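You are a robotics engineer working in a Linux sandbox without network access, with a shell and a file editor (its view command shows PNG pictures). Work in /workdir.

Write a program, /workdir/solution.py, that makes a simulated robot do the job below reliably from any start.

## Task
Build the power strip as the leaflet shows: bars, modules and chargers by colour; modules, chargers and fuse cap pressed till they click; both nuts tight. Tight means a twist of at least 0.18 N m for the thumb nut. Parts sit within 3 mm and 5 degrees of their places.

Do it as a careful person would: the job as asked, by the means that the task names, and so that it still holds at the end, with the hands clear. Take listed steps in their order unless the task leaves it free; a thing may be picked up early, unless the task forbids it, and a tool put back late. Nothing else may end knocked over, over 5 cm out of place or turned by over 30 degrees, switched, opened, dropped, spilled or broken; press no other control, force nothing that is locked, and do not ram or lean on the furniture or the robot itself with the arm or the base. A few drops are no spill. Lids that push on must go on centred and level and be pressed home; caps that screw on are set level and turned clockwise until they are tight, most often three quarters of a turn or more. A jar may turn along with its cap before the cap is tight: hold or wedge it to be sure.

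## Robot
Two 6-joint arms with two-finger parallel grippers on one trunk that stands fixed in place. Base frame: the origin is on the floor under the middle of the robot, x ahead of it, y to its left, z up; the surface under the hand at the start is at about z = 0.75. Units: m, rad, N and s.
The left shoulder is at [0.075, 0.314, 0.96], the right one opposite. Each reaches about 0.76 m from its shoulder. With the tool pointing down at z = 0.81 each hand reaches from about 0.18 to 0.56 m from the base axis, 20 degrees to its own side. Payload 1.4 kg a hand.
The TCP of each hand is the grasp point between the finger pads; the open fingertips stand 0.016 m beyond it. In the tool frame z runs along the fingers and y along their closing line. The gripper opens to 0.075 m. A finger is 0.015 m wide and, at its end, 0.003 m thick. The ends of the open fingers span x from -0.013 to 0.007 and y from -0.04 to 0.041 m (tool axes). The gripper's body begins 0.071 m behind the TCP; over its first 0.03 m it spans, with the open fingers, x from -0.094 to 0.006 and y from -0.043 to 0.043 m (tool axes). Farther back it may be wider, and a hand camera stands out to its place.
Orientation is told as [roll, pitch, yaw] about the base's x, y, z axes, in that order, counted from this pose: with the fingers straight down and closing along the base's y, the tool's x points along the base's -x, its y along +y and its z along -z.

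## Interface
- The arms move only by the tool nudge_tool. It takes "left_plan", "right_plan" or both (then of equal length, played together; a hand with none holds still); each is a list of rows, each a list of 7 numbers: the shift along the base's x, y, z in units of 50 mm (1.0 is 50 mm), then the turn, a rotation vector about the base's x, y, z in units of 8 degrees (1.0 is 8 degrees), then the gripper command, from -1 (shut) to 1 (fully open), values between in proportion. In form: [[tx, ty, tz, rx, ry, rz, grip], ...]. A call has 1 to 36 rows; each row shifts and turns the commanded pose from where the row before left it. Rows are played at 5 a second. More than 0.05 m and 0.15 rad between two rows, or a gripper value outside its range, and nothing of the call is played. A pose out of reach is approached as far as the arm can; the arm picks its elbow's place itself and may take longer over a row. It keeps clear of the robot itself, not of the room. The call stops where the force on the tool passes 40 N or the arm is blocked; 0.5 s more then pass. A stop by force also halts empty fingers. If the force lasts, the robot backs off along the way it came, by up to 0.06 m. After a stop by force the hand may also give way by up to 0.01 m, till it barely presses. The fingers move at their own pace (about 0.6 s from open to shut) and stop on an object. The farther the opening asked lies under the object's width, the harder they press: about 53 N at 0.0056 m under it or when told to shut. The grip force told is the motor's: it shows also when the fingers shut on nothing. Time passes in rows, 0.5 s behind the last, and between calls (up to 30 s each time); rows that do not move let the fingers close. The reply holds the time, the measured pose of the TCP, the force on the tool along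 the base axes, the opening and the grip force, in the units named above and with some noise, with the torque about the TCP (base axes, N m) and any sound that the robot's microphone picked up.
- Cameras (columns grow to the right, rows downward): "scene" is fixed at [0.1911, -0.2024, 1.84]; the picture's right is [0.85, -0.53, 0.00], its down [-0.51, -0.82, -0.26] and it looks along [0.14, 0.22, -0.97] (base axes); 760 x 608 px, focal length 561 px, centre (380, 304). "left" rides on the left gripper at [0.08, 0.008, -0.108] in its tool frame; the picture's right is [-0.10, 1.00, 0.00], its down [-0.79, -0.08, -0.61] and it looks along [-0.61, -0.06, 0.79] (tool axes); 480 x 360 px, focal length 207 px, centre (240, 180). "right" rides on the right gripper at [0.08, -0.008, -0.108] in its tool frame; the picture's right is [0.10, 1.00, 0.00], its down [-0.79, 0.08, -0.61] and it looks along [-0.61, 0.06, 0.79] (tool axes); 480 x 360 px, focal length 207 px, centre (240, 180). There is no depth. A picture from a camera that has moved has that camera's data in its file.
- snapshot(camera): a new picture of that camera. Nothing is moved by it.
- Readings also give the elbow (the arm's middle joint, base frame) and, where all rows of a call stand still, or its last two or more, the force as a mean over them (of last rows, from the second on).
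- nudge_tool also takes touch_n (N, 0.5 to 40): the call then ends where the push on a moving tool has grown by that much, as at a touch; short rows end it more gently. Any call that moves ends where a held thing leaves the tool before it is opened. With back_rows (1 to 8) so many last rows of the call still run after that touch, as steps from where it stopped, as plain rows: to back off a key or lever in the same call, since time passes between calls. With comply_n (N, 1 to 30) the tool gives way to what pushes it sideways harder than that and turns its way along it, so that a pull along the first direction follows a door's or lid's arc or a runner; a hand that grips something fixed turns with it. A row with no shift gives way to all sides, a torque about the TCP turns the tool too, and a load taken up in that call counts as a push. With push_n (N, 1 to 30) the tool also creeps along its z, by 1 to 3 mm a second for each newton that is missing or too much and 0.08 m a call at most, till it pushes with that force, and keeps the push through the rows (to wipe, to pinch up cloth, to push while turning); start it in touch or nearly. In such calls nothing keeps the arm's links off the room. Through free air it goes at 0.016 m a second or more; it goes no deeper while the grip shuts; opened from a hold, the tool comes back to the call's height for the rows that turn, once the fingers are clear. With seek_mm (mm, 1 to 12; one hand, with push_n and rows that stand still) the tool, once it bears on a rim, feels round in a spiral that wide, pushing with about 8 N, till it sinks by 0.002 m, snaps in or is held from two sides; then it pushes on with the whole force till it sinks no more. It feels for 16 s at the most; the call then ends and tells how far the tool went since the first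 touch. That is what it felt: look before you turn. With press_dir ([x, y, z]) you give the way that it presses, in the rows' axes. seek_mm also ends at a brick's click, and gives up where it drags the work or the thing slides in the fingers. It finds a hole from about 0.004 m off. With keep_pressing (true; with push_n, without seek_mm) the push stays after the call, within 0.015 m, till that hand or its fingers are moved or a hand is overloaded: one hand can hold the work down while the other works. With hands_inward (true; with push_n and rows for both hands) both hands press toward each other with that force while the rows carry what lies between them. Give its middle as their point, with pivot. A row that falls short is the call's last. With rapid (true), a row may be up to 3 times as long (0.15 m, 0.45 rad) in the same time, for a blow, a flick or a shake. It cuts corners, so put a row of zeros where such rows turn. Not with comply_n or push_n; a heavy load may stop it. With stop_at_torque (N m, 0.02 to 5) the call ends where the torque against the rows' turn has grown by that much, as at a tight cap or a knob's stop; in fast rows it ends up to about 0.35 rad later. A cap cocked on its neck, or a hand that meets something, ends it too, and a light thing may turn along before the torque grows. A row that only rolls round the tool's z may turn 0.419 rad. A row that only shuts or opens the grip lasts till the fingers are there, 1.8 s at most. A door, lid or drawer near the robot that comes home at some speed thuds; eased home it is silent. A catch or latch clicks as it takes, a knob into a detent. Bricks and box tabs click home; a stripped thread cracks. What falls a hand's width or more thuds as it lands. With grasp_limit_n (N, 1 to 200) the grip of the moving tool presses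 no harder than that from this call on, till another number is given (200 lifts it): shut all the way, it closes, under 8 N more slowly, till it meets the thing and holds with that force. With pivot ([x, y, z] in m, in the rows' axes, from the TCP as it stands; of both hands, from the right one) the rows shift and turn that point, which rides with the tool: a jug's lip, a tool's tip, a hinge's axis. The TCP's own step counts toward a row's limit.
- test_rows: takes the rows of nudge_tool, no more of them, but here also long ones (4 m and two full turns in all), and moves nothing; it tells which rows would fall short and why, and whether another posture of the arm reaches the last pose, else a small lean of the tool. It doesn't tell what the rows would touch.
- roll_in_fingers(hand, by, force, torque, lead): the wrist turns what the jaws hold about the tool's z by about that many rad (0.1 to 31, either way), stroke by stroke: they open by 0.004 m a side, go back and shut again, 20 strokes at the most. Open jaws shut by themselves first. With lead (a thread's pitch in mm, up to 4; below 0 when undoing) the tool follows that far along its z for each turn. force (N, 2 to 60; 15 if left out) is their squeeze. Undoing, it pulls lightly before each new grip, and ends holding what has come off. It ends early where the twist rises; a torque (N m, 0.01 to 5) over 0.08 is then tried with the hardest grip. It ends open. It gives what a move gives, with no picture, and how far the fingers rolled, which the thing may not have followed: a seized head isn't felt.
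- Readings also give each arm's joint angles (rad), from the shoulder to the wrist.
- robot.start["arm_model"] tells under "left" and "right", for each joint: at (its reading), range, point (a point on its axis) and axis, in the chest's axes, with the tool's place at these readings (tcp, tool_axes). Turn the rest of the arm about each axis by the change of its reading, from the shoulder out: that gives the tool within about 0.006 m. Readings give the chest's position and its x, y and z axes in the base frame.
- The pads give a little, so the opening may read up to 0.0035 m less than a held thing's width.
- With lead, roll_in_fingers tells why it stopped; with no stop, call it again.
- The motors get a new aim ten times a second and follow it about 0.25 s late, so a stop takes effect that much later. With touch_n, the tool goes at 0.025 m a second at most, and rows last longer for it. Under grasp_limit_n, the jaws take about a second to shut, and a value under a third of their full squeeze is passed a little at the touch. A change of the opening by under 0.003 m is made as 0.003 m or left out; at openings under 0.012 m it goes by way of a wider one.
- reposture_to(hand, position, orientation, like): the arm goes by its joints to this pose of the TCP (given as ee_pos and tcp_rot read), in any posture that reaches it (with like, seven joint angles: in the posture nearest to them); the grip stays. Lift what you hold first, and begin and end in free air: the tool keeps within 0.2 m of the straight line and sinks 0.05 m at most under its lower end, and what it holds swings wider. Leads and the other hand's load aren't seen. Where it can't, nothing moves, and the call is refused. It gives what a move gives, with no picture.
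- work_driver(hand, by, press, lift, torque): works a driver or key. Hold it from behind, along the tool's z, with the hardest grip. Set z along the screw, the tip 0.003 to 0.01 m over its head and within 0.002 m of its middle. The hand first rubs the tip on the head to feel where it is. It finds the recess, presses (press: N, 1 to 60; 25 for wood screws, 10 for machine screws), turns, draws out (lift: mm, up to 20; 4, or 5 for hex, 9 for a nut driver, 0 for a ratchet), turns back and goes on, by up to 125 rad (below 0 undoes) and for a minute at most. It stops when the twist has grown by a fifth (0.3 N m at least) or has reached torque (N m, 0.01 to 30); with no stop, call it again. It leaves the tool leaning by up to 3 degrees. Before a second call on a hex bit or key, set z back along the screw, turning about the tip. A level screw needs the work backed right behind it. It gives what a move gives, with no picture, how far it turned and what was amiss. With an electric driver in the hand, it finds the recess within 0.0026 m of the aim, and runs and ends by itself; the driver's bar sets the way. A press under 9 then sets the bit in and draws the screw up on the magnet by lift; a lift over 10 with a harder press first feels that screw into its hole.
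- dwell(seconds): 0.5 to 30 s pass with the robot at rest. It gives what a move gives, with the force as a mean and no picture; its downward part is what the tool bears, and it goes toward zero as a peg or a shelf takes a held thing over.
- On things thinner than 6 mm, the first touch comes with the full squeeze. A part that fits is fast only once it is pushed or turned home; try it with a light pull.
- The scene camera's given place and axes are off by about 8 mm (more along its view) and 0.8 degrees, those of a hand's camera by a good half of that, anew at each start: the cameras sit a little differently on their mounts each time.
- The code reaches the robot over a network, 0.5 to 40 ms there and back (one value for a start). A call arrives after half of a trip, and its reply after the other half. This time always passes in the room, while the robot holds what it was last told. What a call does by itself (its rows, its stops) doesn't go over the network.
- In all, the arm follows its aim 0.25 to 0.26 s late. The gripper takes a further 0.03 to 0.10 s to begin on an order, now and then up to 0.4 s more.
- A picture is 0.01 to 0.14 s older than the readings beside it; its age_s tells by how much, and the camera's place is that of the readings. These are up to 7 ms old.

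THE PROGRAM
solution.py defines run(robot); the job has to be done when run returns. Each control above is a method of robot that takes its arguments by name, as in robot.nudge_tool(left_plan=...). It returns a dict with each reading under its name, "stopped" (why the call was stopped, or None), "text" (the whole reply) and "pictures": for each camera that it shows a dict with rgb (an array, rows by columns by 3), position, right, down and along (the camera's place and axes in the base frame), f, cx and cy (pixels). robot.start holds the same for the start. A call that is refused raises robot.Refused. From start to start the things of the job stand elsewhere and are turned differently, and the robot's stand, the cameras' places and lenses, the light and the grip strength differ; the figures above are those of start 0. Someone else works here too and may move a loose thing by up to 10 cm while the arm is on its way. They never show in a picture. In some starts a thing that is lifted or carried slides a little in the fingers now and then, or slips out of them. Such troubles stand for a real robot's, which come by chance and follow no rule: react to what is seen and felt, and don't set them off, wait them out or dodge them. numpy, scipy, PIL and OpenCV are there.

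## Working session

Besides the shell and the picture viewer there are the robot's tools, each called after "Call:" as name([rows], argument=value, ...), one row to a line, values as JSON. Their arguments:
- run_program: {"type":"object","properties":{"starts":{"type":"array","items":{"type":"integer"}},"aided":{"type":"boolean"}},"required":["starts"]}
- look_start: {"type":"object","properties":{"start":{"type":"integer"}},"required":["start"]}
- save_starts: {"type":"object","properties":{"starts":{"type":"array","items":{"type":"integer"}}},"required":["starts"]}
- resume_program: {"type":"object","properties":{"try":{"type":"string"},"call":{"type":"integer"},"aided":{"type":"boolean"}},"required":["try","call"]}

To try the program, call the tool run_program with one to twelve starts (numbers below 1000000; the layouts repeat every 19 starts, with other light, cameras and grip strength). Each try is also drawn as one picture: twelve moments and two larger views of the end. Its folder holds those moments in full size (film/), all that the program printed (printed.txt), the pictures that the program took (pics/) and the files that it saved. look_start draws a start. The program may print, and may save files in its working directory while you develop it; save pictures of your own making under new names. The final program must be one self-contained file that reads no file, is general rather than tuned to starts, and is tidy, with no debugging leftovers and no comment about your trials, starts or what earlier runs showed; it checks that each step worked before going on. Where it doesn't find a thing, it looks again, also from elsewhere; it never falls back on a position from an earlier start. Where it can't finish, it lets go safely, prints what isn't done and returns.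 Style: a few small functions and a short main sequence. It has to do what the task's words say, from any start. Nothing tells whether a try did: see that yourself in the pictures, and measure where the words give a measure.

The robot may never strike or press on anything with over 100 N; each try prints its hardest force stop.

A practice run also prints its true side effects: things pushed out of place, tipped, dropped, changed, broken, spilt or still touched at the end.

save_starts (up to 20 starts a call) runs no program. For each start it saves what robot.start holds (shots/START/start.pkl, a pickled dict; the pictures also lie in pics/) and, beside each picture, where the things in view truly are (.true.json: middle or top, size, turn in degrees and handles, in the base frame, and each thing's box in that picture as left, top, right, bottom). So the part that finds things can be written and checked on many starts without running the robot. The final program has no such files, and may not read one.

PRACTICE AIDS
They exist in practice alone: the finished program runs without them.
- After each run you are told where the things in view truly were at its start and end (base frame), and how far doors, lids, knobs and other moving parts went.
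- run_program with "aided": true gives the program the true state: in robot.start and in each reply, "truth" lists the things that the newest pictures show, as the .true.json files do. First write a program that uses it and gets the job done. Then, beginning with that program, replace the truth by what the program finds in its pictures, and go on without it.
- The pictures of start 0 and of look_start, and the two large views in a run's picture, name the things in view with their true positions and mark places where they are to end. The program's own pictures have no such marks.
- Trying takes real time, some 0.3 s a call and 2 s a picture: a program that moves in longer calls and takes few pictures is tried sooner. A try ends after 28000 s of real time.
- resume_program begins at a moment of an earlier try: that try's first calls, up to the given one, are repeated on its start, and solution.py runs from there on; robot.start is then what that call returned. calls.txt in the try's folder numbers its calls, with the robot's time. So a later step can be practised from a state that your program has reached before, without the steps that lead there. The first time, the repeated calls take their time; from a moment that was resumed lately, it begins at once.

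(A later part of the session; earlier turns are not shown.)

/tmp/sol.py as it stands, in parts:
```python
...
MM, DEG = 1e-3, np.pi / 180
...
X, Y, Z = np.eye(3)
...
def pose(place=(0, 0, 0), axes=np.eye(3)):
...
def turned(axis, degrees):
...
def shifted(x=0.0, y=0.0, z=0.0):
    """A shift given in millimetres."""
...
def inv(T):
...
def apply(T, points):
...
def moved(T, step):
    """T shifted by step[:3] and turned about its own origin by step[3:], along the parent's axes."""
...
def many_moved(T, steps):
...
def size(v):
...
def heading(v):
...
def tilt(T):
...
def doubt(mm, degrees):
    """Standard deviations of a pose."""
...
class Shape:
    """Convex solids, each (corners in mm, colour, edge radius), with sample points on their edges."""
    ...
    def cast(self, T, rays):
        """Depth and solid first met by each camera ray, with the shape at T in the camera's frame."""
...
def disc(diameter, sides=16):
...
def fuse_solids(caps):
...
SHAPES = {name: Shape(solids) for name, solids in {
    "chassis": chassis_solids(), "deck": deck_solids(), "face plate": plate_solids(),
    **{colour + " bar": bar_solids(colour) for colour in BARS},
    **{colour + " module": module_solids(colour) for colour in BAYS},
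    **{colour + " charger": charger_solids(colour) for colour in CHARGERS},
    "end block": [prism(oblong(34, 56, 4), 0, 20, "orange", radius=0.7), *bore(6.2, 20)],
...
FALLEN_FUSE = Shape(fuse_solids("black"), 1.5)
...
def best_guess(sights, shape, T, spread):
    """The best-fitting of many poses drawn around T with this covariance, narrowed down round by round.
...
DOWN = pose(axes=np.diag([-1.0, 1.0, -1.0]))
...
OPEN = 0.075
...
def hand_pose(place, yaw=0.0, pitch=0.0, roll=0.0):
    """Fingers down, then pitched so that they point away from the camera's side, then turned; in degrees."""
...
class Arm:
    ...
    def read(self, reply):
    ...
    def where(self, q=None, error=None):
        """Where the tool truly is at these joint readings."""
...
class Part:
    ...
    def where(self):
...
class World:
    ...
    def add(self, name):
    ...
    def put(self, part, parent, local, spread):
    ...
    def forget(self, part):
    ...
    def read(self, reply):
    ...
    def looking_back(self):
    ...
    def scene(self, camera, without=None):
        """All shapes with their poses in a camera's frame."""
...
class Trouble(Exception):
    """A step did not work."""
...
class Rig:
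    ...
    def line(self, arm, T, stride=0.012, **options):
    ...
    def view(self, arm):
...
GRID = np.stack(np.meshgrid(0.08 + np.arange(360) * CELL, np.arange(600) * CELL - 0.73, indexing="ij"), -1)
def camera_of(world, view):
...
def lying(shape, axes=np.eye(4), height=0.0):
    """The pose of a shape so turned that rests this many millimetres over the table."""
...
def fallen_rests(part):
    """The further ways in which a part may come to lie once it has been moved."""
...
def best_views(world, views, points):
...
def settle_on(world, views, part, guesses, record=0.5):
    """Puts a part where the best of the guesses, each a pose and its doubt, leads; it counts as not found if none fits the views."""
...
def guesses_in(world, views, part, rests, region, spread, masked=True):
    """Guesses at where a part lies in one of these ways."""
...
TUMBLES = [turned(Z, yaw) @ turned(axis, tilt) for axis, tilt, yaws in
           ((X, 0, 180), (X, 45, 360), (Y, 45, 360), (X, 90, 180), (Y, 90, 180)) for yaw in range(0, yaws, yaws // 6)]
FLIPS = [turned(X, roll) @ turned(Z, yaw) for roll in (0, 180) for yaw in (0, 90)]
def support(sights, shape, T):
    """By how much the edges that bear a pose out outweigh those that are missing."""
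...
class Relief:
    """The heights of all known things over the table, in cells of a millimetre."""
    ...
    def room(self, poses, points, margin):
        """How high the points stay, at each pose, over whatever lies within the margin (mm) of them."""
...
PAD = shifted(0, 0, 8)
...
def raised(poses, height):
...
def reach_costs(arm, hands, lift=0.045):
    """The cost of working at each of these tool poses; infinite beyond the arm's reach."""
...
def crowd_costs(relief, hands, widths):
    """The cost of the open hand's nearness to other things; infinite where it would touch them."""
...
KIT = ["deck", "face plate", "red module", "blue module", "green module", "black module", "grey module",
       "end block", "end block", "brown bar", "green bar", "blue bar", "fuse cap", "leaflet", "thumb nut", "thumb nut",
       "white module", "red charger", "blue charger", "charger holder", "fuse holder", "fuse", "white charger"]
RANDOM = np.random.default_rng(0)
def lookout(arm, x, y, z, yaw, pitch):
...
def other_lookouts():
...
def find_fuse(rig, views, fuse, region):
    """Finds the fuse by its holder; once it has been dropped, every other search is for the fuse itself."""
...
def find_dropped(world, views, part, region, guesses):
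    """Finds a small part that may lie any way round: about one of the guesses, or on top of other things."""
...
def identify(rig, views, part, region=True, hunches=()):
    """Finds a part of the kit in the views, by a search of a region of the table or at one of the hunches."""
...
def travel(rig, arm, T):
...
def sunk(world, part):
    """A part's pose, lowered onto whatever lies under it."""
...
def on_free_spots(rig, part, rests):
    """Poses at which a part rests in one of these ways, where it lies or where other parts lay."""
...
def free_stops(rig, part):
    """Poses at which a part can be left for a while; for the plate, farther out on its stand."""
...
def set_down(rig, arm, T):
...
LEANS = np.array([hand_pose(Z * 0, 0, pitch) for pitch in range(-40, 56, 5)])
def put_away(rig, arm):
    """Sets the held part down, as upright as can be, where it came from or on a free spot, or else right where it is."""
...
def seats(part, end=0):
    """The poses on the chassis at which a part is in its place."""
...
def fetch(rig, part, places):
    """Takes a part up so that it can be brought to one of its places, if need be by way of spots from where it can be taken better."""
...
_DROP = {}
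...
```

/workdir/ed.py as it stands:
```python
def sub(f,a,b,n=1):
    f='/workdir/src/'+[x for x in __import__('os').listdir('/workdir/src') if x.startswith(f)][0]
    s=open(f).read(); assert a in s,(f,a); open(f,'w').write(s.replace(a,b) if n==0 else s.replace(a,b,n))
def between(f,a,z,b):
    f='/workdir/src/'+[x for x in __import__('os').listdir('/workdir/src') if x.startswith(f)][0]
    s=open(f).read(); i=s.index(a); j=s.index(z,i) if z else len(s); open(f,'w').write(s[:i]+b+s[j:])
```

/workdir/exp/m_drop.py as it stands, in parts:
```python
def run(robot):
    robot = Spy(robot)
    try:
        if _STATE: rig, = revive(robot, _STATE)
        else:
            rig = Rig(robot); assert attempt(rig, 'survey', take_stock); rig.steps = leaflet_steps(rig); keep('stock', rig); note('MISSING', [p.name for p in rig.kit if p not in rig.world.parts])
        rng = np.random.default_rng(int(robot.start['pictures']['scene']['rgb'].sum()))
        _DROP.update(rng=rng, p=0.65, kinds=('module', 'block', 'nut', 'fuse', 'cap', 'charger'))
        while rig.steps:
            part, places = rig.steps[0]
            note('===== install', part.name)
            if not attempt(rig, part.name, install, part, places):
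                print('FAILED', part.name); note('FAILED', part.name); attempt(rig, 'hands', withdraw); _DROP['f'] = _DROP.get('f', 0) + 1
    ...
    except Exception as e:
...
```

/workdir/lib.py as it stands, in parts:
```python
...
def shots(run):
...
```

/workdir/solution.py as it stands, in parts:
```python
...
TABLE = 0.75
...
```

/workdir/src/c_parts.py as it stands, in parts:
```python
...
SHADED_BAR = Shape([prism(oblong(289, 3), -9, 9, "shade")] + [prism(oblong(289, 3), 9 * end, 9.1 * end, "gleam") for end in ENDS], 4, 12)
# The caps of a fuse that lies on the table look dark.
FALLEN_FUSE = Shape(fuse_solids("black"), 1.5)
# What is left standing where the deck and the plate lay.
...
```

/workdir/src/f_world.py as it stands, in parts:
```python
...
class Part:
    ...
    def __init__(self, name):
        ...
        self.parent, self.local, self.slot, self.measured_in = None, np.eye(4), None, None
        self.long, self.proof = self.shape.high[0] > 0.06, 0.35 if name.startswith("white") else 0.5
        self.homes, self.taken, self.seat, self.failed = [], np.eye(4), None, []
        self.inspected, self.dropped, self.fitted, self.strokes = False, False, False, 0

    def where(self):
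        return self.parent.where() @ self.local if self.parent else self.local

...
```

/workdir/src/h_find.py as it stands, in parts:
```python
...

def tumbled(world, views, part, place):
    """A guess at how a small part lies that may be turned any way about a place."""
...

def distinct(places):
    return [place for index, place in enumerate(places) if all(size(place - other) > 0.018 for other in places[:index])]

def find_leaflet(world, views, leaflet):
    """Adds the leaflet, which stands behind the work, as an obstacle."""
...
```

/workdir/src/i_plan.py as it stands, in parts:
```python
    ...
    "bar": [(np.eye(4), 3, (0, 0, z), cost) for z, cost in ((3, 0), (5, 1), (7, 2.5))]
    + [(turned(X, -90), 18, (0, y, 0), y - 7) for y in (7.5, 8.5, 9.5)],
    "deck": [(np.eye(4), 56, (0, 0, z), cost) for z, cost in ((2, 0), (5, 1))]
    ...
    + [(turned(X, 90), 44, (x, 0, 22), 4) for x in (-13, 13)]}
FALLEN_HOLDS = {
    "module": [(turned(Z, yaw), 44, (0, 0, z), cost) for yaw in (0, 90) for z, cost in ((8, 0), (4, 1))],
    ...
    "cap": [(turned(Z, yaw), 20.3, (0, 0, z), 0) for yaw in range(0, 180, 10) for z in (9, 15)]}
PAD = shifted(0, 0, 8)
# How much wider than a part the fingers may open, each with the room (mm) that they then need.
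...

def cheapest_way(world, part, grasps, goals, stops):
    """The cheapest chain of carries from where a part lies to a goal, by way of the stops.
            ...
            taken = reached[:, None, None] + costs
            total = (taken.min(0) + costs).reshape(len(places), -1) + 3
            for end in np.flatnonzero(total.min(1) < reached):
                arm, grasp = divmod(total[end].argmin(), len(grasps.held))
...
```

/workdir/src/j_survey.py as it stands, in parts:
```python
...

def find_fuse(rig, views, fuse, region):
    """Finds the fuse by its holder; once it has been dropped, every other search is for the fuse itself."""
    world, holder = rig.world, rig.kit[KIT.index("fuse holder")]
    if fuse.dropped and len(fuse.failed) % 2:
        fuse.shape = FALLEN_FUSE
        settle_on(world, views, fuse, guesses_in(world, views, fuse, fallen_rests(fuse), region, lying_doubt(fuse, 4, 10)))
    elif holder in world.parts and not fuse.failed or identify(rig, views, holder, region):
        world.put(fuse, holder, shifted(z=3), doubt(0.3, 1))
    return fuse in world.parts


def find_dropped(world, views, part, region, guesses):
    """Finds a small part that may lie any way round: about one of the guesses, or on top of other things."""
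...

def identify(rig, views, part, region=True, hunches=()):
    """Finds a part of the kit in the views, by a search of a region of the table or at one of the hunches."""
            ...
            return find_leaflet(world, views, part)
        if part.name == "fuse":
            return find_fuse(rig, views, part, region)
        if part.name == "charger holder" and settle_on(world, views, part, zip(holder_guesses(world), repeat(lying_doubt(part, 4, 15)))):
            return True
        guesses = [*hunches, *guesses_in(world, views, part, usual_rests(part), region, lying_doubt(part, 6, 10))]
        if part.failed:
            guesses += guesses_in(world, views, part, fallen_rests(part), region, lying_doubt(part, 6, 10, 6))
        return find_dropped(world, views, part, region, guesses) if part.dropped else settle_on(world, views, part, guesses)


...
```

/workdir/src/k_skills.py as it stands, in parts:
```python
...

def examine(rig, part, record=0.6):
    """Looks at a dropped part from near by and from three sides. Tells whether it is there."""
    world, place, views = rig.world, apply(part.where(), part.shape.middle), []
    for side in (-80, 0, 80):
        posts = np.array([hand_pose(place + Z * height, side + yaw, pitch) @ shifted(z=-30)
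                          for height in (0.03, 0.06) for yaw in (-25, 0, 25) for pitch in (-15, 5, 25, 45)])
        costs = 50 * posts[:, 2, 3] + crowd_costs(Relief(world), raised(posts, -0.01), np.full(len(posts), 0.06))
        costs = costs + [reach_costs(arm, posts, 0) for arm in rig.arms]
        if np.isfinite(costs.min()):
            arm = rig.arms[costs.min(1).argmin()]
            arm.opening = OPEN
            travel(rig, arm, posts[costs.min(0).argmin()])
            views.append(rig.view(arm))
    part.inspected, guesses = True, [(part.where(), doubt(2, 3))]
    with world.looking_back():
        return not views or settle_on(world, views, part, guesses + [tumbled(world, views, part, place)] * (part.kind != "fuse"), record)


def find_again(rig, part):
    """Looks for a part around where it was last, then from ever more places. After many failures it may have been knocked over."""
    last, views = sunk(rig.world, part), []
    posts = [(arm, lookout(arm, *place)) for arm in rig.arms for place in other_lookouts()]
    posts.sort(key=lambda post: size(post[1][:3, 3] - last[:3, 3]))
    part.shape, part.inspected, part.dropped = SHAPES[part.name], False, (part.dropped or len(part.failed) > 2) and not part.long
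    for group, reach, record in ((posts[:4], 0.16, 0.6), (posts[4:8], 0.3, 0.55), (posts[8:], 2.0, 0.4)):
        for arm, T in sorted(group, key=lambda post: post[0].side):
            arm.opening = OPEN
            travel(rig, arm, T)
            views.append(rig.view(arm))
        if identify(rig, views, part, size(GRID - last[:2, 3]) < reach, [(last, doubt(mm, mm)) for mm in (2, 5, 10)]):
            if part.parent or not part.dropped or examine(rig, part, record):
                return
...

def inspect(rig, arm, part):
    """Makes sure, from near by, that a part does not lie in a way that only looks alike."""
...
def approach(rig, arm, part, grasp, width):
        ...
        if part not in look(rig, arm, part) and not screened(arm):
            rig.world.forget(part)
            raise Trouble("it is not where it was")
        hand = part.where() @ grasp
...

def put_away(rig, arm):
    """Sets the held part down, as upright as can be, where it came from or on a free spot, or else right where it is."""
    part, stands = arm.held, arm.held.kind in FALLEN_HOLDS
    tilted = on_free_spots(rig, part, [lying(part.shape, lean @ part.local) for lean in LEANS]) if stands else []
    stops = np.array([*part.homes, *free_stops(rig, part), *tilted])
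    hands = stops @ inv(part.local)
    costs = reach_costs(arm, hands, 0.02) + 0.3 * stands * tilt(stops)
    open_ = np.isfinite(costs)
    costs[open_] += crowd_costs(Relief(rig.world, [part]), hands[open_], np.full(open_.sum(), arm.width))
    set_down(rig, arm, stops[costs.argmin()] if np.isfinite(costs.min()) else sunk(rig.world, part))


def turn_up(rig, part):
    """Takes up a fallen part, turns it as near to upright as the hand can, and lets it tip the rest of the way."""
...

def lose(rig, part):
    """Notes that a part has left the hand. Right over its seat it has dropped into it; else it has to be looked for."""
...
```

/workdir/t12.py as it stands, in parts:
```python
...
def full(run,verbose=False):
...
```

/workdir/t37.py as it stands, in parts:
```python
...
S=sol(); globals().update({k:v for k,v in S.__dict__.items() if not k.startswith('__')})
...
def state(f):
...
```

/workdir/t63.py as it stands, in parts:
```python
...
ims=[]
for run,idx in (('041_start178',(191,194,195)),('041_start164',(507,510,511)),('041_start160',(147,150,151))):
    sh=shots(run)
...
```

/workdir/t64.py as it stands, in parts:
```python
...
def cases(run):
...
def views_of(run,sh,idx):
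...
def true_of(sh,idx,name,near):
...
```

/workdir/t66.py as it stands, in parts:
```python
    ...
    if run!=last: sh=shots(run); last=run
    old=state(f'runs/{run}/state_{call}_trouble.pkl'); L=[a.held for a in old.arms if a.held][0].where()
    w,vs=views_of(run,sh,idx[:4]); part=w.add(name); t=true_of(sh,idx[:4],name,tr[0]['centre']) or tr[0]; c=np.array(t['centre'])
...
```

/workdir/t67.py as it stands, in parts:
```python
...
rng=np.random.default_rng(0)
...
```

```bash
cd /workdir && export OMP_NUM_THREADS=1 && cat > e5.py <<'E'
from ed import *
sub('i_','''def cheapest_way''','''def hand_costs(arms, relief, hands, width, lift=0.0):
    """For each arm, the cost of having the hand at each of these poses."""
    costs = np.array([reach_costs(arm, hands, lift) for arm in arms])
    open_ = np.isfinite(costs).any(0)
    costs[:, open_] += crowd_costs(relief, hands[open_], np.full(open_.sum(), width))
    return costs


def cheapest_way''')
sub('i_','reshape(len(places), -1) + 3\n','reshape(len(places), -1) + 3 * (1 + len(part.homes))\n')
sub('i_','''                world.forget(part)
''','''                part.stuck += 1
                world.forget(part)
''')
sub('f_','self.inspected, self.dropped, self.fitted, self.strokes = False, False, False, 0','self.inspected, self.dropped, self.fitted, self.stuck, self.strokes = False, False, False, 0, 0')
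sub('i_','''    + [(turned(X, -90), 18, (0, y, 0), y - 7) for y in (7.5, 8.5, 9.5)],''','''    + [(turned(X, -90), 18, (0, y, 0), cost) for y, cost in ((3, -0.9), (5.5, -0.5), (7.5, 0.5), (8.5, 1.5), (9.5, 2.5))],''')
between('i_','FALLEN_HOLDS = {','PAD = shifted','''# The holds for parts that have to be turned upright; the last of each kind only serves to free a wedged part.
FALLEN_HOLDS = {
    "module": [(turned(Z, yaw), 44, (0, 0, z), cost) for yaw in (0, 90) for z, cost in ((8, 0), (4, 1))] + [(turned(X, 90), 30, (0, 0, 15), 0)],
    "block": [(turned(Z, yaw), width, (0, 0, 10), 0) for yaw, width in ((0, 56), (90, 34))] + [(turned(X, 90), 20, (0, 0, 10), 0)],
    "nut": [(turned(Z, yaw), 26.4, (0, 0, z), 0) for yaw in np.arange(22.5, 180, 45) for z in (5, 11)] + [(turned(X, 90), 17, (0, 0, 8.5), 0)],
    "cap": [(turned(Z, yaw), 20.3, (0, 0, z), 0) for yaw in range(0, 180, 10) for z in (9, 15)] + [(turned(X, 90), 24, (0, 0, 12), 0)]}
''')
between('k_','def examine','def inspect','''def examine(rig, part, record=0.6):
    """Looks at a dropped part from near by and from three sides. Tells whether it is there."""
    world, place, views = rig.world, apply(part.where(), part.shape.middle), []
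    for side in (-80, 0, 80):
        posts = np.array([hand_pose(place + Z * height, side + yaw, pitch) @ shifted(z=-30)
                          for height in (0.03, 0.06) for yaw in (-25, 0, 25) for pitch in (-15, 5, 25, 45)])
        costs = hand_costs(rig.arms, Relief(world), raised(posts, -0.01), 0.06) + 50 * posts[:, 2, 3]
        if np.isfinite(costs.min()):
            views.append(view_from(rig, rig.arms[costs.min(1).argmin()], posts[costs.min(0).argmin()]))
    part.inspected = True
    with world.looking_back():
        return not views or settle_on(world, views, part, [(part.where(), doubt(2, 3)), tumbled(world, views, part, place)], record)


def find_again(rig, part):
    """Looks for a part around where it was last, then from ever more places. After many failures it may have been knocked over."""
    last, views = sunk(rig.world, part), []
    posts = [(arm, lookout(arm, *place)) for arm in rig.arms for place in other_lookouts()]
    posts.sort(key=lambda post: size(post[1][:3, 3] - last[:3, 3]))
    part.shape, part.inspected = SHAPES[part.name], False
    part.dropped = (part.dropped or len(part.failed) > 2) and last[0, 3] > 0 and not part.long
    for group, reach, record in ((posts[:4], 0.16, 0.6), (posts[4:8], 0.3, 0.55), (posts[8:], 0.3 if part.dropped else 2, 0.4)):
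        views += [view_from(rig, *post) for post in sorted(group, key=lambda post: post[0].side)]
        if identify(rig, views, part, size(GRID - last[:2, 3]) < reach, [(last, doubt(mm, mm)) for mm in (2, 5, 10)]):
            if part.parent or not part.dropped or examine(rig, part, record):
                return
    part.parent, part.local = None, last
    raise Trouble("it was not found")


''')
sub('k_','''def examine''','''def view_from(rig, arm, T):
    arm.opening = OPEN
    travel(rig, arm, T)
    return rig.view(arm)


def examine''')
between('k_','def put_away','def turn_up','''def put_away(rig, arm):
    """Sets the held part down where it came from or on a free spot: upright, or else so that it can be taken to be turned on."""
    part, stands, relief = arm.held, arm.held.kind in FALLEN_HOLDS, Relief(rig.world, [arm.held])
    tilted = on_free_spots(rig, part, [lying(part.shape, lean @ part.local) for lean in LEANS]) if stands else []
    stops = np.array([*part.homes, *free_stops(rig, part), *tilted])
    hands, tilts = stops @ inv(part.local), stands * tilt(stops)
    costs = hand_costs([arm], relief, hands, arm.width, 0.02)[0] + 0.3 * tilts
    again = [hand_costs(rig.arms, relief, hands[tilts > 55] @ PAD @ turned(Y, pitch) @ inv(PAD), arm.width, 0.045) for pitch in (-65, 65)]
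    costs[tilts > 55] += np.min(again, (0, 1)).clip(0, 15)
    set_down(rig, arm, stops[costs.argmin()] if np.isfinite(costs.min()) else sunk(rig.world, part))


''')
sub('k_','''def lose(rig''','''def roomiest_step(relief, part):
    """The short step over the table that frees a part best and brings it within easier reach."""
    steps = np.c_[disc(0.05), np.zeros((16, 4))]
    ends = [many_moved(part.where(), steps * share) for share in (0.5, 1)]
    crowding = sum(relief.room(end, part.shape.points, margin) < -4 * MM for end in ends for margin in (0, 4, 7, 12, 18))
    return steps[np.argmin(crowding + 300 * (ends[1][:, 0, 3] - 0.42) ** 2 + RANDOM.random(len(steps)))]


def drag(rig, part):
    """Draws a part that no hand can take aside, with the shut fingertips pressed on its top."""
    relief, above = Relief(rig.world, [part]), pose(apply(part.where(), part.shape.middle) + Z) @ DOWN
    top, step = above[:3, 3] - Z * part.shape.cast(inv(above) @ part.where(), Z[None])[0], roomiest_step(relief, part)
    hands = np.array([hand_pose(top, yaw, pitch) @ shifted(z=-16) for yaw in range(-120, 121, 15) for pitch in range(0, 56, 5)])
    costs = hand_costs(rig.arms, relief, hands, 0, 0.02)
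    if np.isfinite(costs.min()):
        arm, hand = rig.arms[costs.min(1).argmin()], hands[costs.min(0).argmin()]
        arm.opening = 0
        travel(rig, arm, raised(hand, 0.02))
        rig.reach(arm, raised(hand, 0.01), 2 * MM)
        for T in (hand, moved(hand, step)):
            rig.line(arm, T, 0.004, press=3, learn=0)
        part.parent, part.local = None, moved(part.where(), step)
        rig.line(arm, raised(arm.where(), 0.03))
        find_again(rig, part)


def lose(rig''')
sub('y_','''            find_again(rig, part)
''','''            find_again(rig, part)
        if part.stuck > 1:
            part.stuck = 1
            drag(rig, part)
''')
between('j_','def find_fuse','def find_dropped','''def find_fuse(rig, views, fuse, region):
    """Finds the fuse by its holder."""
    holder = rig.kit[KIT.index("fuse holder")]
    if holder in rig.world.parts and not fuse.failed or identify(rig, views, holder, region):
        rig.world.put(fuse, holder, shifted(z=3), doubt(0.3, 1))
    return fuse in rig.world.parts


''')
sub('j_','''        if part.name == "fuse":
            return find_fuse(rig, views, part, region)
''','''        if part.name == "fuse":
            if not part.dropped or len(part.failed) % 4 == 2:
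                return find_fuse(rig, views, part, region)
            part.shape = FALLEN_FUSE
''')
between('h_','def tumbled','def distinct','''def plainest(part, T):
    """Of the poses that are all the same for a block or a fuse, one with its top end up and, for the fuse, its x axis down."""
    middle = pose(part.shape.middle)
    if part.kind in ("block", "fuse") and tilt(T) > 90:
        T = T @ middle @ turned(X, 180) @ inv(middle)
    return T @ turned(Z, heading(-T[2, :2])) if part.kind == "fuse" else T


def tumbled(world, views, part, place):
    """A guess at how a small part lies that may be turned any way about a place."""
    middle = pose(part.shape.middle)
    poses, views = [pose(place) @ inv(middle)], best_views(world, views, place + part.shape.corners - part.shape.middle)[:3]
    sights = [(view, inv(camera_of(world, view)), world.scene(camera_of(world, view), part)) for view in views]
    for turns, spread in ((TUMBLES, doubt(7, 13)), (FLIPS, doubt(2.5, 5))):
        poses = [best_guess(sights, part.shape, T @ middle @ axes @ inv(middle), np.diag(spread ** 2)) for T in poses for axes in turns]
        poses = sorted(poses, key=lambda T: -support(sights, part.shape, T))[:3]
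    return plainest(part, poses[0]), doubt(1.5, 3)


''')
sub('c_','# The caps of a fuse that lies on the table look dark.','# Against the table, the caps of the fuse look dark.')
E
python3 e5.py; cat > t68.py <<'E'
# fuse: stage 1 + close views
from t64 import *
class R: pass
for caps in sys.argv[1:]:
 S.FALLEN_FUSE=Shape(fuse_solids(caps),1.5)
 for r in ('043_start154','043_start160','043_start165','043_start167','041_start164'):
  for run,name,call,idx,tr in cases(r):
    if name!='fuse': continue
    sh=shots(run); old=state(f'runs/{run}/state_{call}_trouble.pkl'); L=[a.held for a in old.arms if a.held][0].where()
    w,vs=views_of(run,sh,list(range(idx[0],idx[0]+7))); w.parts=[p for p in w.parts if p.name!='fuse']; part=w.add(name); t=true_of(sh,idx[:4],name,tr[0]['centre']) or tr[0]; c=np.array(t['centre'])
    rig=R(); rig.world=w; rig.chassis=[p for p in w.parts if p.name=='chassis'][0]
    w.put(part,None,L,doubt(1,1)); L=sunk(w,part); part.dropped=True; part.failed=[np.eye(4)]
    G=[]; S.note=lambda *a:G.append((round(float(a[-1]),2),int(size(apply(part.where(),part.shape.middle)-c)*1e3),int(tilt(part.where())))) if a[0]=='guess' else None
    identify(rig,vs[:4],part,size(GRID-L[:2,3])<.16,[(L,doubt(m,m)) for m in (2,5,10)])
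    print(caps,run[-3:],'true',t['tilt'],sorted(G)[::-1][:5],end=' close '); G.clear()
    settle_on(w,vs[4:],part,[tumbled(w,vs[4:],part,c+.003)]); print(G,flush=True); del sh
E
timeout 570 python3 t68.py black slate
```

```text
black 154 true 90 [(0.71, 172, 45), (0.7, 173, 45), (0.59, 7, 88), (0.58, 7, 87), (0.57, 137, 37)] close [(0.51, 9, 63)]
black 160 true 90 [(0.81, 132, 37), (0.73, 158, 43), (0.72, 119, 40), (0.64, 156, 52), (0.63, 0, 92)] close [(0.6, 8, 64)]
black 165 true 0 [(0.82, 2, 1), (0.81, 2, 1), (0.63, 3, 0), (0.52, 141, 88), (0.51, 209, 87)] close [(0.82, 2, 0)]
black 167 true 0 [(0.92, 3, 1), (0.9, 5, 5), (0.86, 99, 89), (0.83, 99, 89), (0.75, 82, 10)] close [(0.81, 4, 1)]
black 164 true 90 [(0.74, 136, 43), (0.62, 2, 89), (0.62, 2, 89), (0.6, 136, 33), (0.6, 3, 91)] close [(0.66, 4, 80)]
slate 154 true 90 [(0.8, 174, 45), (0.72, 173, 44), (0.62, 142, 29), (0.6, 8, 65), (0.6, 7, 89)] close [(0.56, 8, 64)]
slate 160 true 90 [(0.8, 158, 44), (0.79, 120, 40), (0.74, 120, 39), (0.7, 120, 37), (0.65, 0, 92)] close [(0.61, 8, 66)]
slate 165 true 0 [(0.85, 3, 0), (0.85, 2, 1), (0.81, 2, 1), (0.52, 210, 88), (0.52, 210, 88)] close [(0.83, 2, 0)]
slate 167 true 0 [(0.96, 6, 22), (0.93, 6, 4), (0.92, 3, 0), (0.67, 100, 83), (0.65, 99, 89)] close [(0.82, 4, 0)]
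slate 164 true 90 [(0.66, 19, 14), (0.64, 135, 33), (0.62, 78, 8), (0.62, 2, 89), (0.61, 3, 90)] close [(0.68, 5, 80)]
```

```bash
cd /workdir && export OMP_NUM_THREADS=1 && cat > e6.py <<'E'
from ed import *
between('h_','def plainest','def distinct','''def tumbled(world, views, part, place):
    """A guess at how a small part lies that may be turned any way about a place. A block is alike from above and below."""
    middle = pose(part.shape.middle)
    poses, views = [pose(place) @ inv(middle)], best_views(world, views, place + part.shape.corners - part.shape.middle)[:3]
    sights = [(view, inv(camera_of(world, view)), world.scene(camera_of(world, view), part)) for view in views]
    for turns, spread in ((TUMBLES, doubt(7, 13)), (FLIPS, doubt(2.5, 5))):
        poses = [best_guess(sights, part.shape, T @ middle @ axes @ inv(middle), np.diag(spread ** 2)) for T in poses for axes in turns]
        poses = sorted(poses, key=lambda T: -support(sights, part.shape, T))[:3]
    return poses[0] @ middle @ turned(X, 180 * (part.kind == "block" and tilt(poses[0]) > 90)) @ inv(middle), doubt(1.5, 3)


def with_tumbles(world, views, part, guesses):
    """Some guesses and, for each of their places, the best of all ways to lie there. The fuse is too slim for that."""
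    places = [apply(T, part.shape.middle) for T, _ in guesses if part.kind != "fuse"]
    return guesses + [tumbled(world, views, part, place) for k, place in enumerate(places) if all(size(place - p) > 0.018 for p in places[:k])]


''')
between('h_','def distinct','def find_leaflet','')
between('j_','def find_dropped','def identify','')
sub('j_','''        return find_dropped(world, views, part, region, guesses) if part.dropped else settle_on(world, views, part, guesses)
''','''        if not part.dropped:
            return settle_on(world, views, part, guesses)
        on_top = [raised(fallen_rests(part)[0], height) for height in (0.016, 0.045) if part.kind != "fuse"]
        guesses += guesses_in(world, views, part, on_top, region, doubt(6, 6), masked=False)
        return settle_on(world, views, part, with_tumbles(world, views, part, guesses), 0.3)
''')
sub('k_','settle_on(world, views, part, [(part.where(), doubt(2, 3)), tumbled(world, views, part, place)], record)','settle_on(world, views, part, with_tumbles(world, views, part, [(part.where(), doubt(2, 3))]), record)')
E
python3 e6.py; python3 - <<'E'
s=open('/workdir/t68.py').read()
s=s.replace("settle_on(w,vs[4:],part,[tumbled(w,vs[4:],part,c+.003)])","settle_on(w,vs[4:],part,[(part.where(),doubt(2,3))])")
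open('/workdir/t68.py','w').write(s)
E
timeout 570 python3 t68.py black slate; ./st 043_start160 'DROP fuse' 200 '^see|shot|route|KEEP|miss|^#|guess.* 0\.[0-3][0-9]*$|guess.* -?0\.0[0-9]*$' 120 | head -30
```

```text
black 154 true 90 [(0.59, 7, 88), (0.58, 7, 87), (0.57, 8, 90), (0.56, 8, 90), (0.43, 47, 90)] close [(0.49, 5, 88)]
black 160 true 90 [(0.63, 0, 92), (0.61, 0, 92), (0.6, 2, 87), (0.59, 2, 87), (0.57, 200, 88)] close [(0.53, 3, 92)]
black 165 true 0 [(0.63, 3, 0), (0.51, 22, 95), (0.46, 18, 86), (0.44, 122, 91), (0.44, 17, 91)] close [(0.82, 2, 0)]
black 167 true 0 [(0.86, 99, 89), (0.83, 99, 89), (0.75, 82, 10), (0.61, 3, 0), (0.45, 98, 90)] close [(0.81, 1, 0)]
black 164 true 90 [(0.62, 2, 89), (0.62, 2, 89), (0.6, 3, 91), (0.59, 66, 90), (0.55, 4, 91)] close [(0.64, 3, 93)]
slate 154 true 90 [(0.6, 7, 89), (0.6, 7, 88), (0.59, 8, 90), (0.45, 16, 89), (0.42, 57, 90)] close [(0.47, 7, 89)]
slate 160 true 90 [(0.65, 0, 92), (0.64, 2, 87), (0.64, 0, 92), (0.63, 2, 87), (0.49, 150, 91)] close [(0.54, 3, 93)]
slate 165 true 0 [(0.85, 3, 0), (0.5, 20, 88), (0.49, 22, 94), (0.47, 111, 89), (0.44, 18, 86)] close [(0.84, 2, 0)]
slate 167 true 0 [(0.92, 3, 0), (0.65, 99, 89), (0.59, 99, 89), (0.44, 131, 93), (0.41, 130, 93)] close [(0.83, 1, 0)]
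slate 164 true 90 [(0.62, 2, 89), (0.61, 3, 90), (0.6, 4, 90), (0.59, 3, 90), (0.53, 77, 0)] close [(0.66, 3, 92)]
DROP fuse 9 15 [451.6 97.4 842.5] on chassis [-184.3 27.8 92.5] 0.0
 TRUE fuse est [451.5 97.3 858.5] 70.0 true {[0.469, 0.126, 0.753], 'yaw': -160.0, 'tilt': 90}
 TRUE fuse est [451.5 97.3 858.5] 70.0 true {[0.469, 0.126, 0.753], 'yaw': -160.0, 'tilt': 90}
TROUBLE fuse dropped
discover fuse [0.57, 0.56, 0.51, 0.51, 0.5]
guess fuse [462.5 142.5 753.1] [-1. 0. 0.] 0.6771
guess fuse [472.1 112. 753.1] [-1. 0. 0.] 0.6308
guess fuse [470. 112.5 753.1] [-1. 0. 0.] 0.6289
guess fuse [464.4 144. 753.1] [-1. 0. 0.] 0.6607
guess fuse [590. 17.5 753.1] [-1. 0. 0.] 0.516
guess fuse [591.4 49.5 753.1] [-1. 0. 0.] 0.5008
guess fuse [505. 45. 753.1] [-1. 0. 0.] 0.4158
guess fuse [312.5 25. 753.1] [-1. 0. 0.] 0.5991
guess fuse [280.8 20.8 753.1] [-1. 0. 0.] 0.6127
guess fuse [465.4 142.1 753.2] [-1. 0. -0.] 0.5176
discover fuse [0.57, 0.56, 0.5, 0.49, 0.49]
guess fuse [462.5 142.5 753.1] [-1. 0. 0.] 0.5827
guess fuse [472.1 112. 753.1] [-1. 0. 0.] 0.6011
guess fuse [472.5 112.5 753.1] [-1. 0. 0.] 0.5801
guess fuse [460.3 142.1 753.1] [-1. 0. 0.] 0.5683
guess fuse [590. 17.5 753.1] [-1. 0. 0.] 0.5053
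guess fuse [591.4 49.5 753.1] [-1. 0. 0.] 0.4788
guess fuse [505. 45. 753.1] [-1. 0. 0.] 0.4059
guess fuse [507.8 13.1 753.1] [-1. 0. 0.] 0.403
guess fuse [592.5 47.5 753.1] [-1. 0. 0.] 0.4663
guess fuse [588.3 15.8 753.1] [-1. 0. 0.] 0.4468
guess fuse [470.8 111.7 752.8] [-1. -0. 0.] 0.5086
discover fuse [0.61, 0.6, 0.57, 0.57, 0.56]
guess fuse [355. -525. 753.1] [-1. 0. 0.] 0.6585
guess fuse [384.6 -537.2 753.1] [-1. 0. 0.] 0.6561
```

```bash
cd /workdir && export OMP_NUM_THREADS=1 && cat > e7.py <<'E'
from ed import *
sub('c_','fuse_solids("black")','fuse_solids("slate")')
sub('f_','''        self.long, self.proof = self.shape.high[0] > 0.06, 0.35 if name.startswith("white") else 0.5
        self.homes, self.taken, self.seat, self.failed = [], np.eye(4), None, []
''','''        self.long, self.homes, self.taken, self.seat, self.failed = self.shape.high[0] > 0.06, [], np.eye(4), None, []
''')
sub('f_','''    def where(self):
        return self.parent''','''    @property
    def proof(self):
        """The share of its edges that has to show; less for pale things."""
        return 0.35 if self.name.startswith("white") or self.shape is FALLEN_FUSE else 0.5

    def where(self):
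        return self.parent''')
sub('k_','''    part.inspected = True
    with world''','''    part.inspected, record = True, record - 0.15 * (part.kind == "fuse")
    with world''')
E
python3 e7.py; python3 - <<'E'
s=open('exp/m_drop.py').read()
i=s.index("        _DROP.update"); j=s.index("        while rig.steps")
s=s[:i]+"""        _DROP.update(rng=rng, p=0.9, kinds=('bar', 'deck', 'plate', 'fuse', 'cap'))
        full = rng.random() < 0.5
        rig.steps = [s for s in rig.steps if s[0].kind in ('bar', 'deck', 'fuse', 'cap') + ('block', 'plate') * full or s[0].name == 'black module']
"""+s[j:]
open('exp/m_drop2.py','w').write(s)
E
timeout 300 python3 t67.py | cut -c1-170; cat > t69.py <<'E'
from t37 import *
S.note=lambda *a:None
for f,name in (('041_start156/state_126','green bar'),('041_start156/state_184','blue bar'),('041_start165/state_893','face plate'),('043_start160/state_950','green module')):
    rig=state('runs/'+f+'_trouble.pkl'); w=rig.world
    for p in rig.kit+[rig.chassis]: p.homes=getattr(p,'homes',None) or ([p.home] if getattr(p,'home',None) is not None else []); p.dropped=False; p.stuck=0
    part=[p for p in rig.kit if p.name==name][0]; w.parts.append(part); print(name,part.where()[:3,3],part.where()[2,:3])
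    S.travel=lambda rig,arm,T:print(' travel',arm.name,T[:3,3],round(180-tilt(T))); rig.reach=lambda *a:None; rig.line=lambda arm,T,*a,**k:k and print('  line',T[:3,3]); S.find_again=lambda *a:None
    S.pick=lambda rig,arm,part,taken,held,width:(print(' pick',width),1/0)
    try: fetch(rig,part,seats(part))
    except (Trouble,ZeroDivisionError) as e: print(' ',e)
    if part not in w.parts: w.parts.append(part)
    drag(rig,part)
E
timeout 250 python3 t69.py
```

```text
white module 96 -75 [('left', 'lean', 21, np.float64(0.044)), ('tilt', 25, 'lean', 50, array([0.324, 0.235]))] 0.3
white module 96 149 [('left', 'lean', 41, np.float64(0.044)), ('tilt', 25, 'lean', 30, array([0.222, 0.297]))] 0.3
white module 180 106 [('left', 'lean', 35, np.float64(0.044)), ('tilt', 90, 'lean', 55, array([0.324, 0.239]))] 0.3
end block 90 1 [('left', 'lean', 10, np.float64(0.056)), ('tilt', 50, 'lean', 50, array([0.324, 0.24 ]))] 0.3
end block 90 173 [('left', 'lean', 45, np.float64(0.034)), ('tilt', 15, 'lean', 30, array([0.221, 0.297]))] 0.3
thumb nut 180 105 [('left', 'lean', 30, np.float64(0.0264)), ('tilt', 100, 'lean', 50, array([0.317, 0.343]))] 0.3
thumb nut 90 10 [('left', 'lean', 15, np.float64(0.0264)), ('tilt', 50, 'lean', 25, array([0.402, 0.225]))] 0.3
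fuse cap 180 143 [('left', 'lean', 30, np.float64(0.020300000000000002)), ('tilt', 100, 'lean', 50, array([0.401, 0.226]))] 0.6
fuse cap 90 -91 [('left', 'lean', 30, np.float64(0.020300000000000002)), ('tilt', 10, 'lean', 50, array([0.322, 0.335]))] 0.4
fuse 90 -126 [('left', 'lean', 40, np.float64(0.0063))] 1.3
white module 96 -41 [('left', 'lean', 1, np.float64(0.044)), ('tilt', 45, 'lean', 50, array([0.324, 0.238]))] 0.3
white module 96 -68 [('left', 'lean', 11, np.float64(0.044)), ('tilt', 35, 'lean', 50, array([0.324, 0.237]))] 0.3
white module 180 -114 [('left', 'lean', 50, np.float64(0.044)), ('tilt', 95, 'lean', 35, array([0.319, 0.345]))] 0.3
end block 90 116 [('left', 'lean', 35, np.float64(0.056)), ('tilt', 5, 'lean', 50, array([0.324, 0.233]))] 0.2
end block 90 51 [('left', 'lean', 10, np.float64(0.034)), ('tilt', 30, 'lean', 50, array([0.324, 0.237]))] 0.2
thumb nut 180 134 [('left', 'lean', 30, np.float64(0.0264)), ('tilt', 100, 'lean', 50, array([0.317, 0.343]))] 0.3
thumb nut 90 -77 [('left', 'lean', 15, np.float64(0.0264)), ('tilt', 50, 'lean', 25, array([0.402, 0.225]))] 0.3
fuse cap 180 -69 [('left', 'lean', 30, np.float64(0.020300000000000002)), ('tilt', 100, 'lean', 50, array([0.316, 0.344]))] 0.5
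fuse cap 90 72 [('left', 'lean', 30, np.float64(0.020300000000000002)), ('tilt', 10, 'lean', 50, array([0.408, 0.216]))] 0.4
fuse 90 19 [('left', 'lean', 10, np.float64(0.0063)), ('tilt', 90, 'lean', 10, array([0.527, 0.254])), ('left', 'lean', 50, np.float64(0.0063))] 2.9
154
green bar [0.486 0.208 0.752] [0.008 1.    0.001]
  no hand can bring it to its place
 travel left [0.486 0.208 0.79 ] 0
  line [0.486 0.208 0.77 ]
  line [0.496 0.231 0.77 ]
blue bar [0.436 0.154 0.752] [0.002 1.    0.002]
  no hand can bring it to its place
 travel left [0.436 0.154 0.79 ] 0
  line [0.436 0.154 0.77 ]
  line [0.454 0.172 0.77 ]
face plate [ 0.316 -0.016  0.751] [0.024 0.165 0.986]
  no hand can bring it to its place
 travel left [ 0.315 -0.015  0.791] 5
  line [ 0.315 -0.015  0.771]
  line [ 0.34  -0.015  0.771]
green module [ 0.372 -0.031  0.782] [ 0.862  0.499 -0.087]
 pick 0.03
  division by zero
 travel right [ 0.372 -0.045  0.84 ] 0
  line [ 0.372 -0.045  0.82 ]
  line [ 0.372 -0.07   0.82 ]
```

```bash
cd /workdir && python3 - <<'E'
from ed import *
sub('k_','''    steps = np.c_[disc(0.05), np.zeros((16, 4))]
    ends = [many_moved(part.where(), steps * share) for share in (0.5, 1)]
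''','''    steps, lowest = np.c_[disc(0.05), np.zeros((16, 4))], apply(part.where(), part.shape.corners)[:, 2].min()
    ends = [many_moved(raised(part.where(), TABLE - lowest), steps * share) for share in (0.5, 1)]
''')
E
python3 build.py exp/m_drop2.py && python3 -c "import ast;ast.parse(open('solution.py').read())" && rm -rf /tmp/src_044 && cp -r src /tmp/src_044
```

```text
(no output)
```

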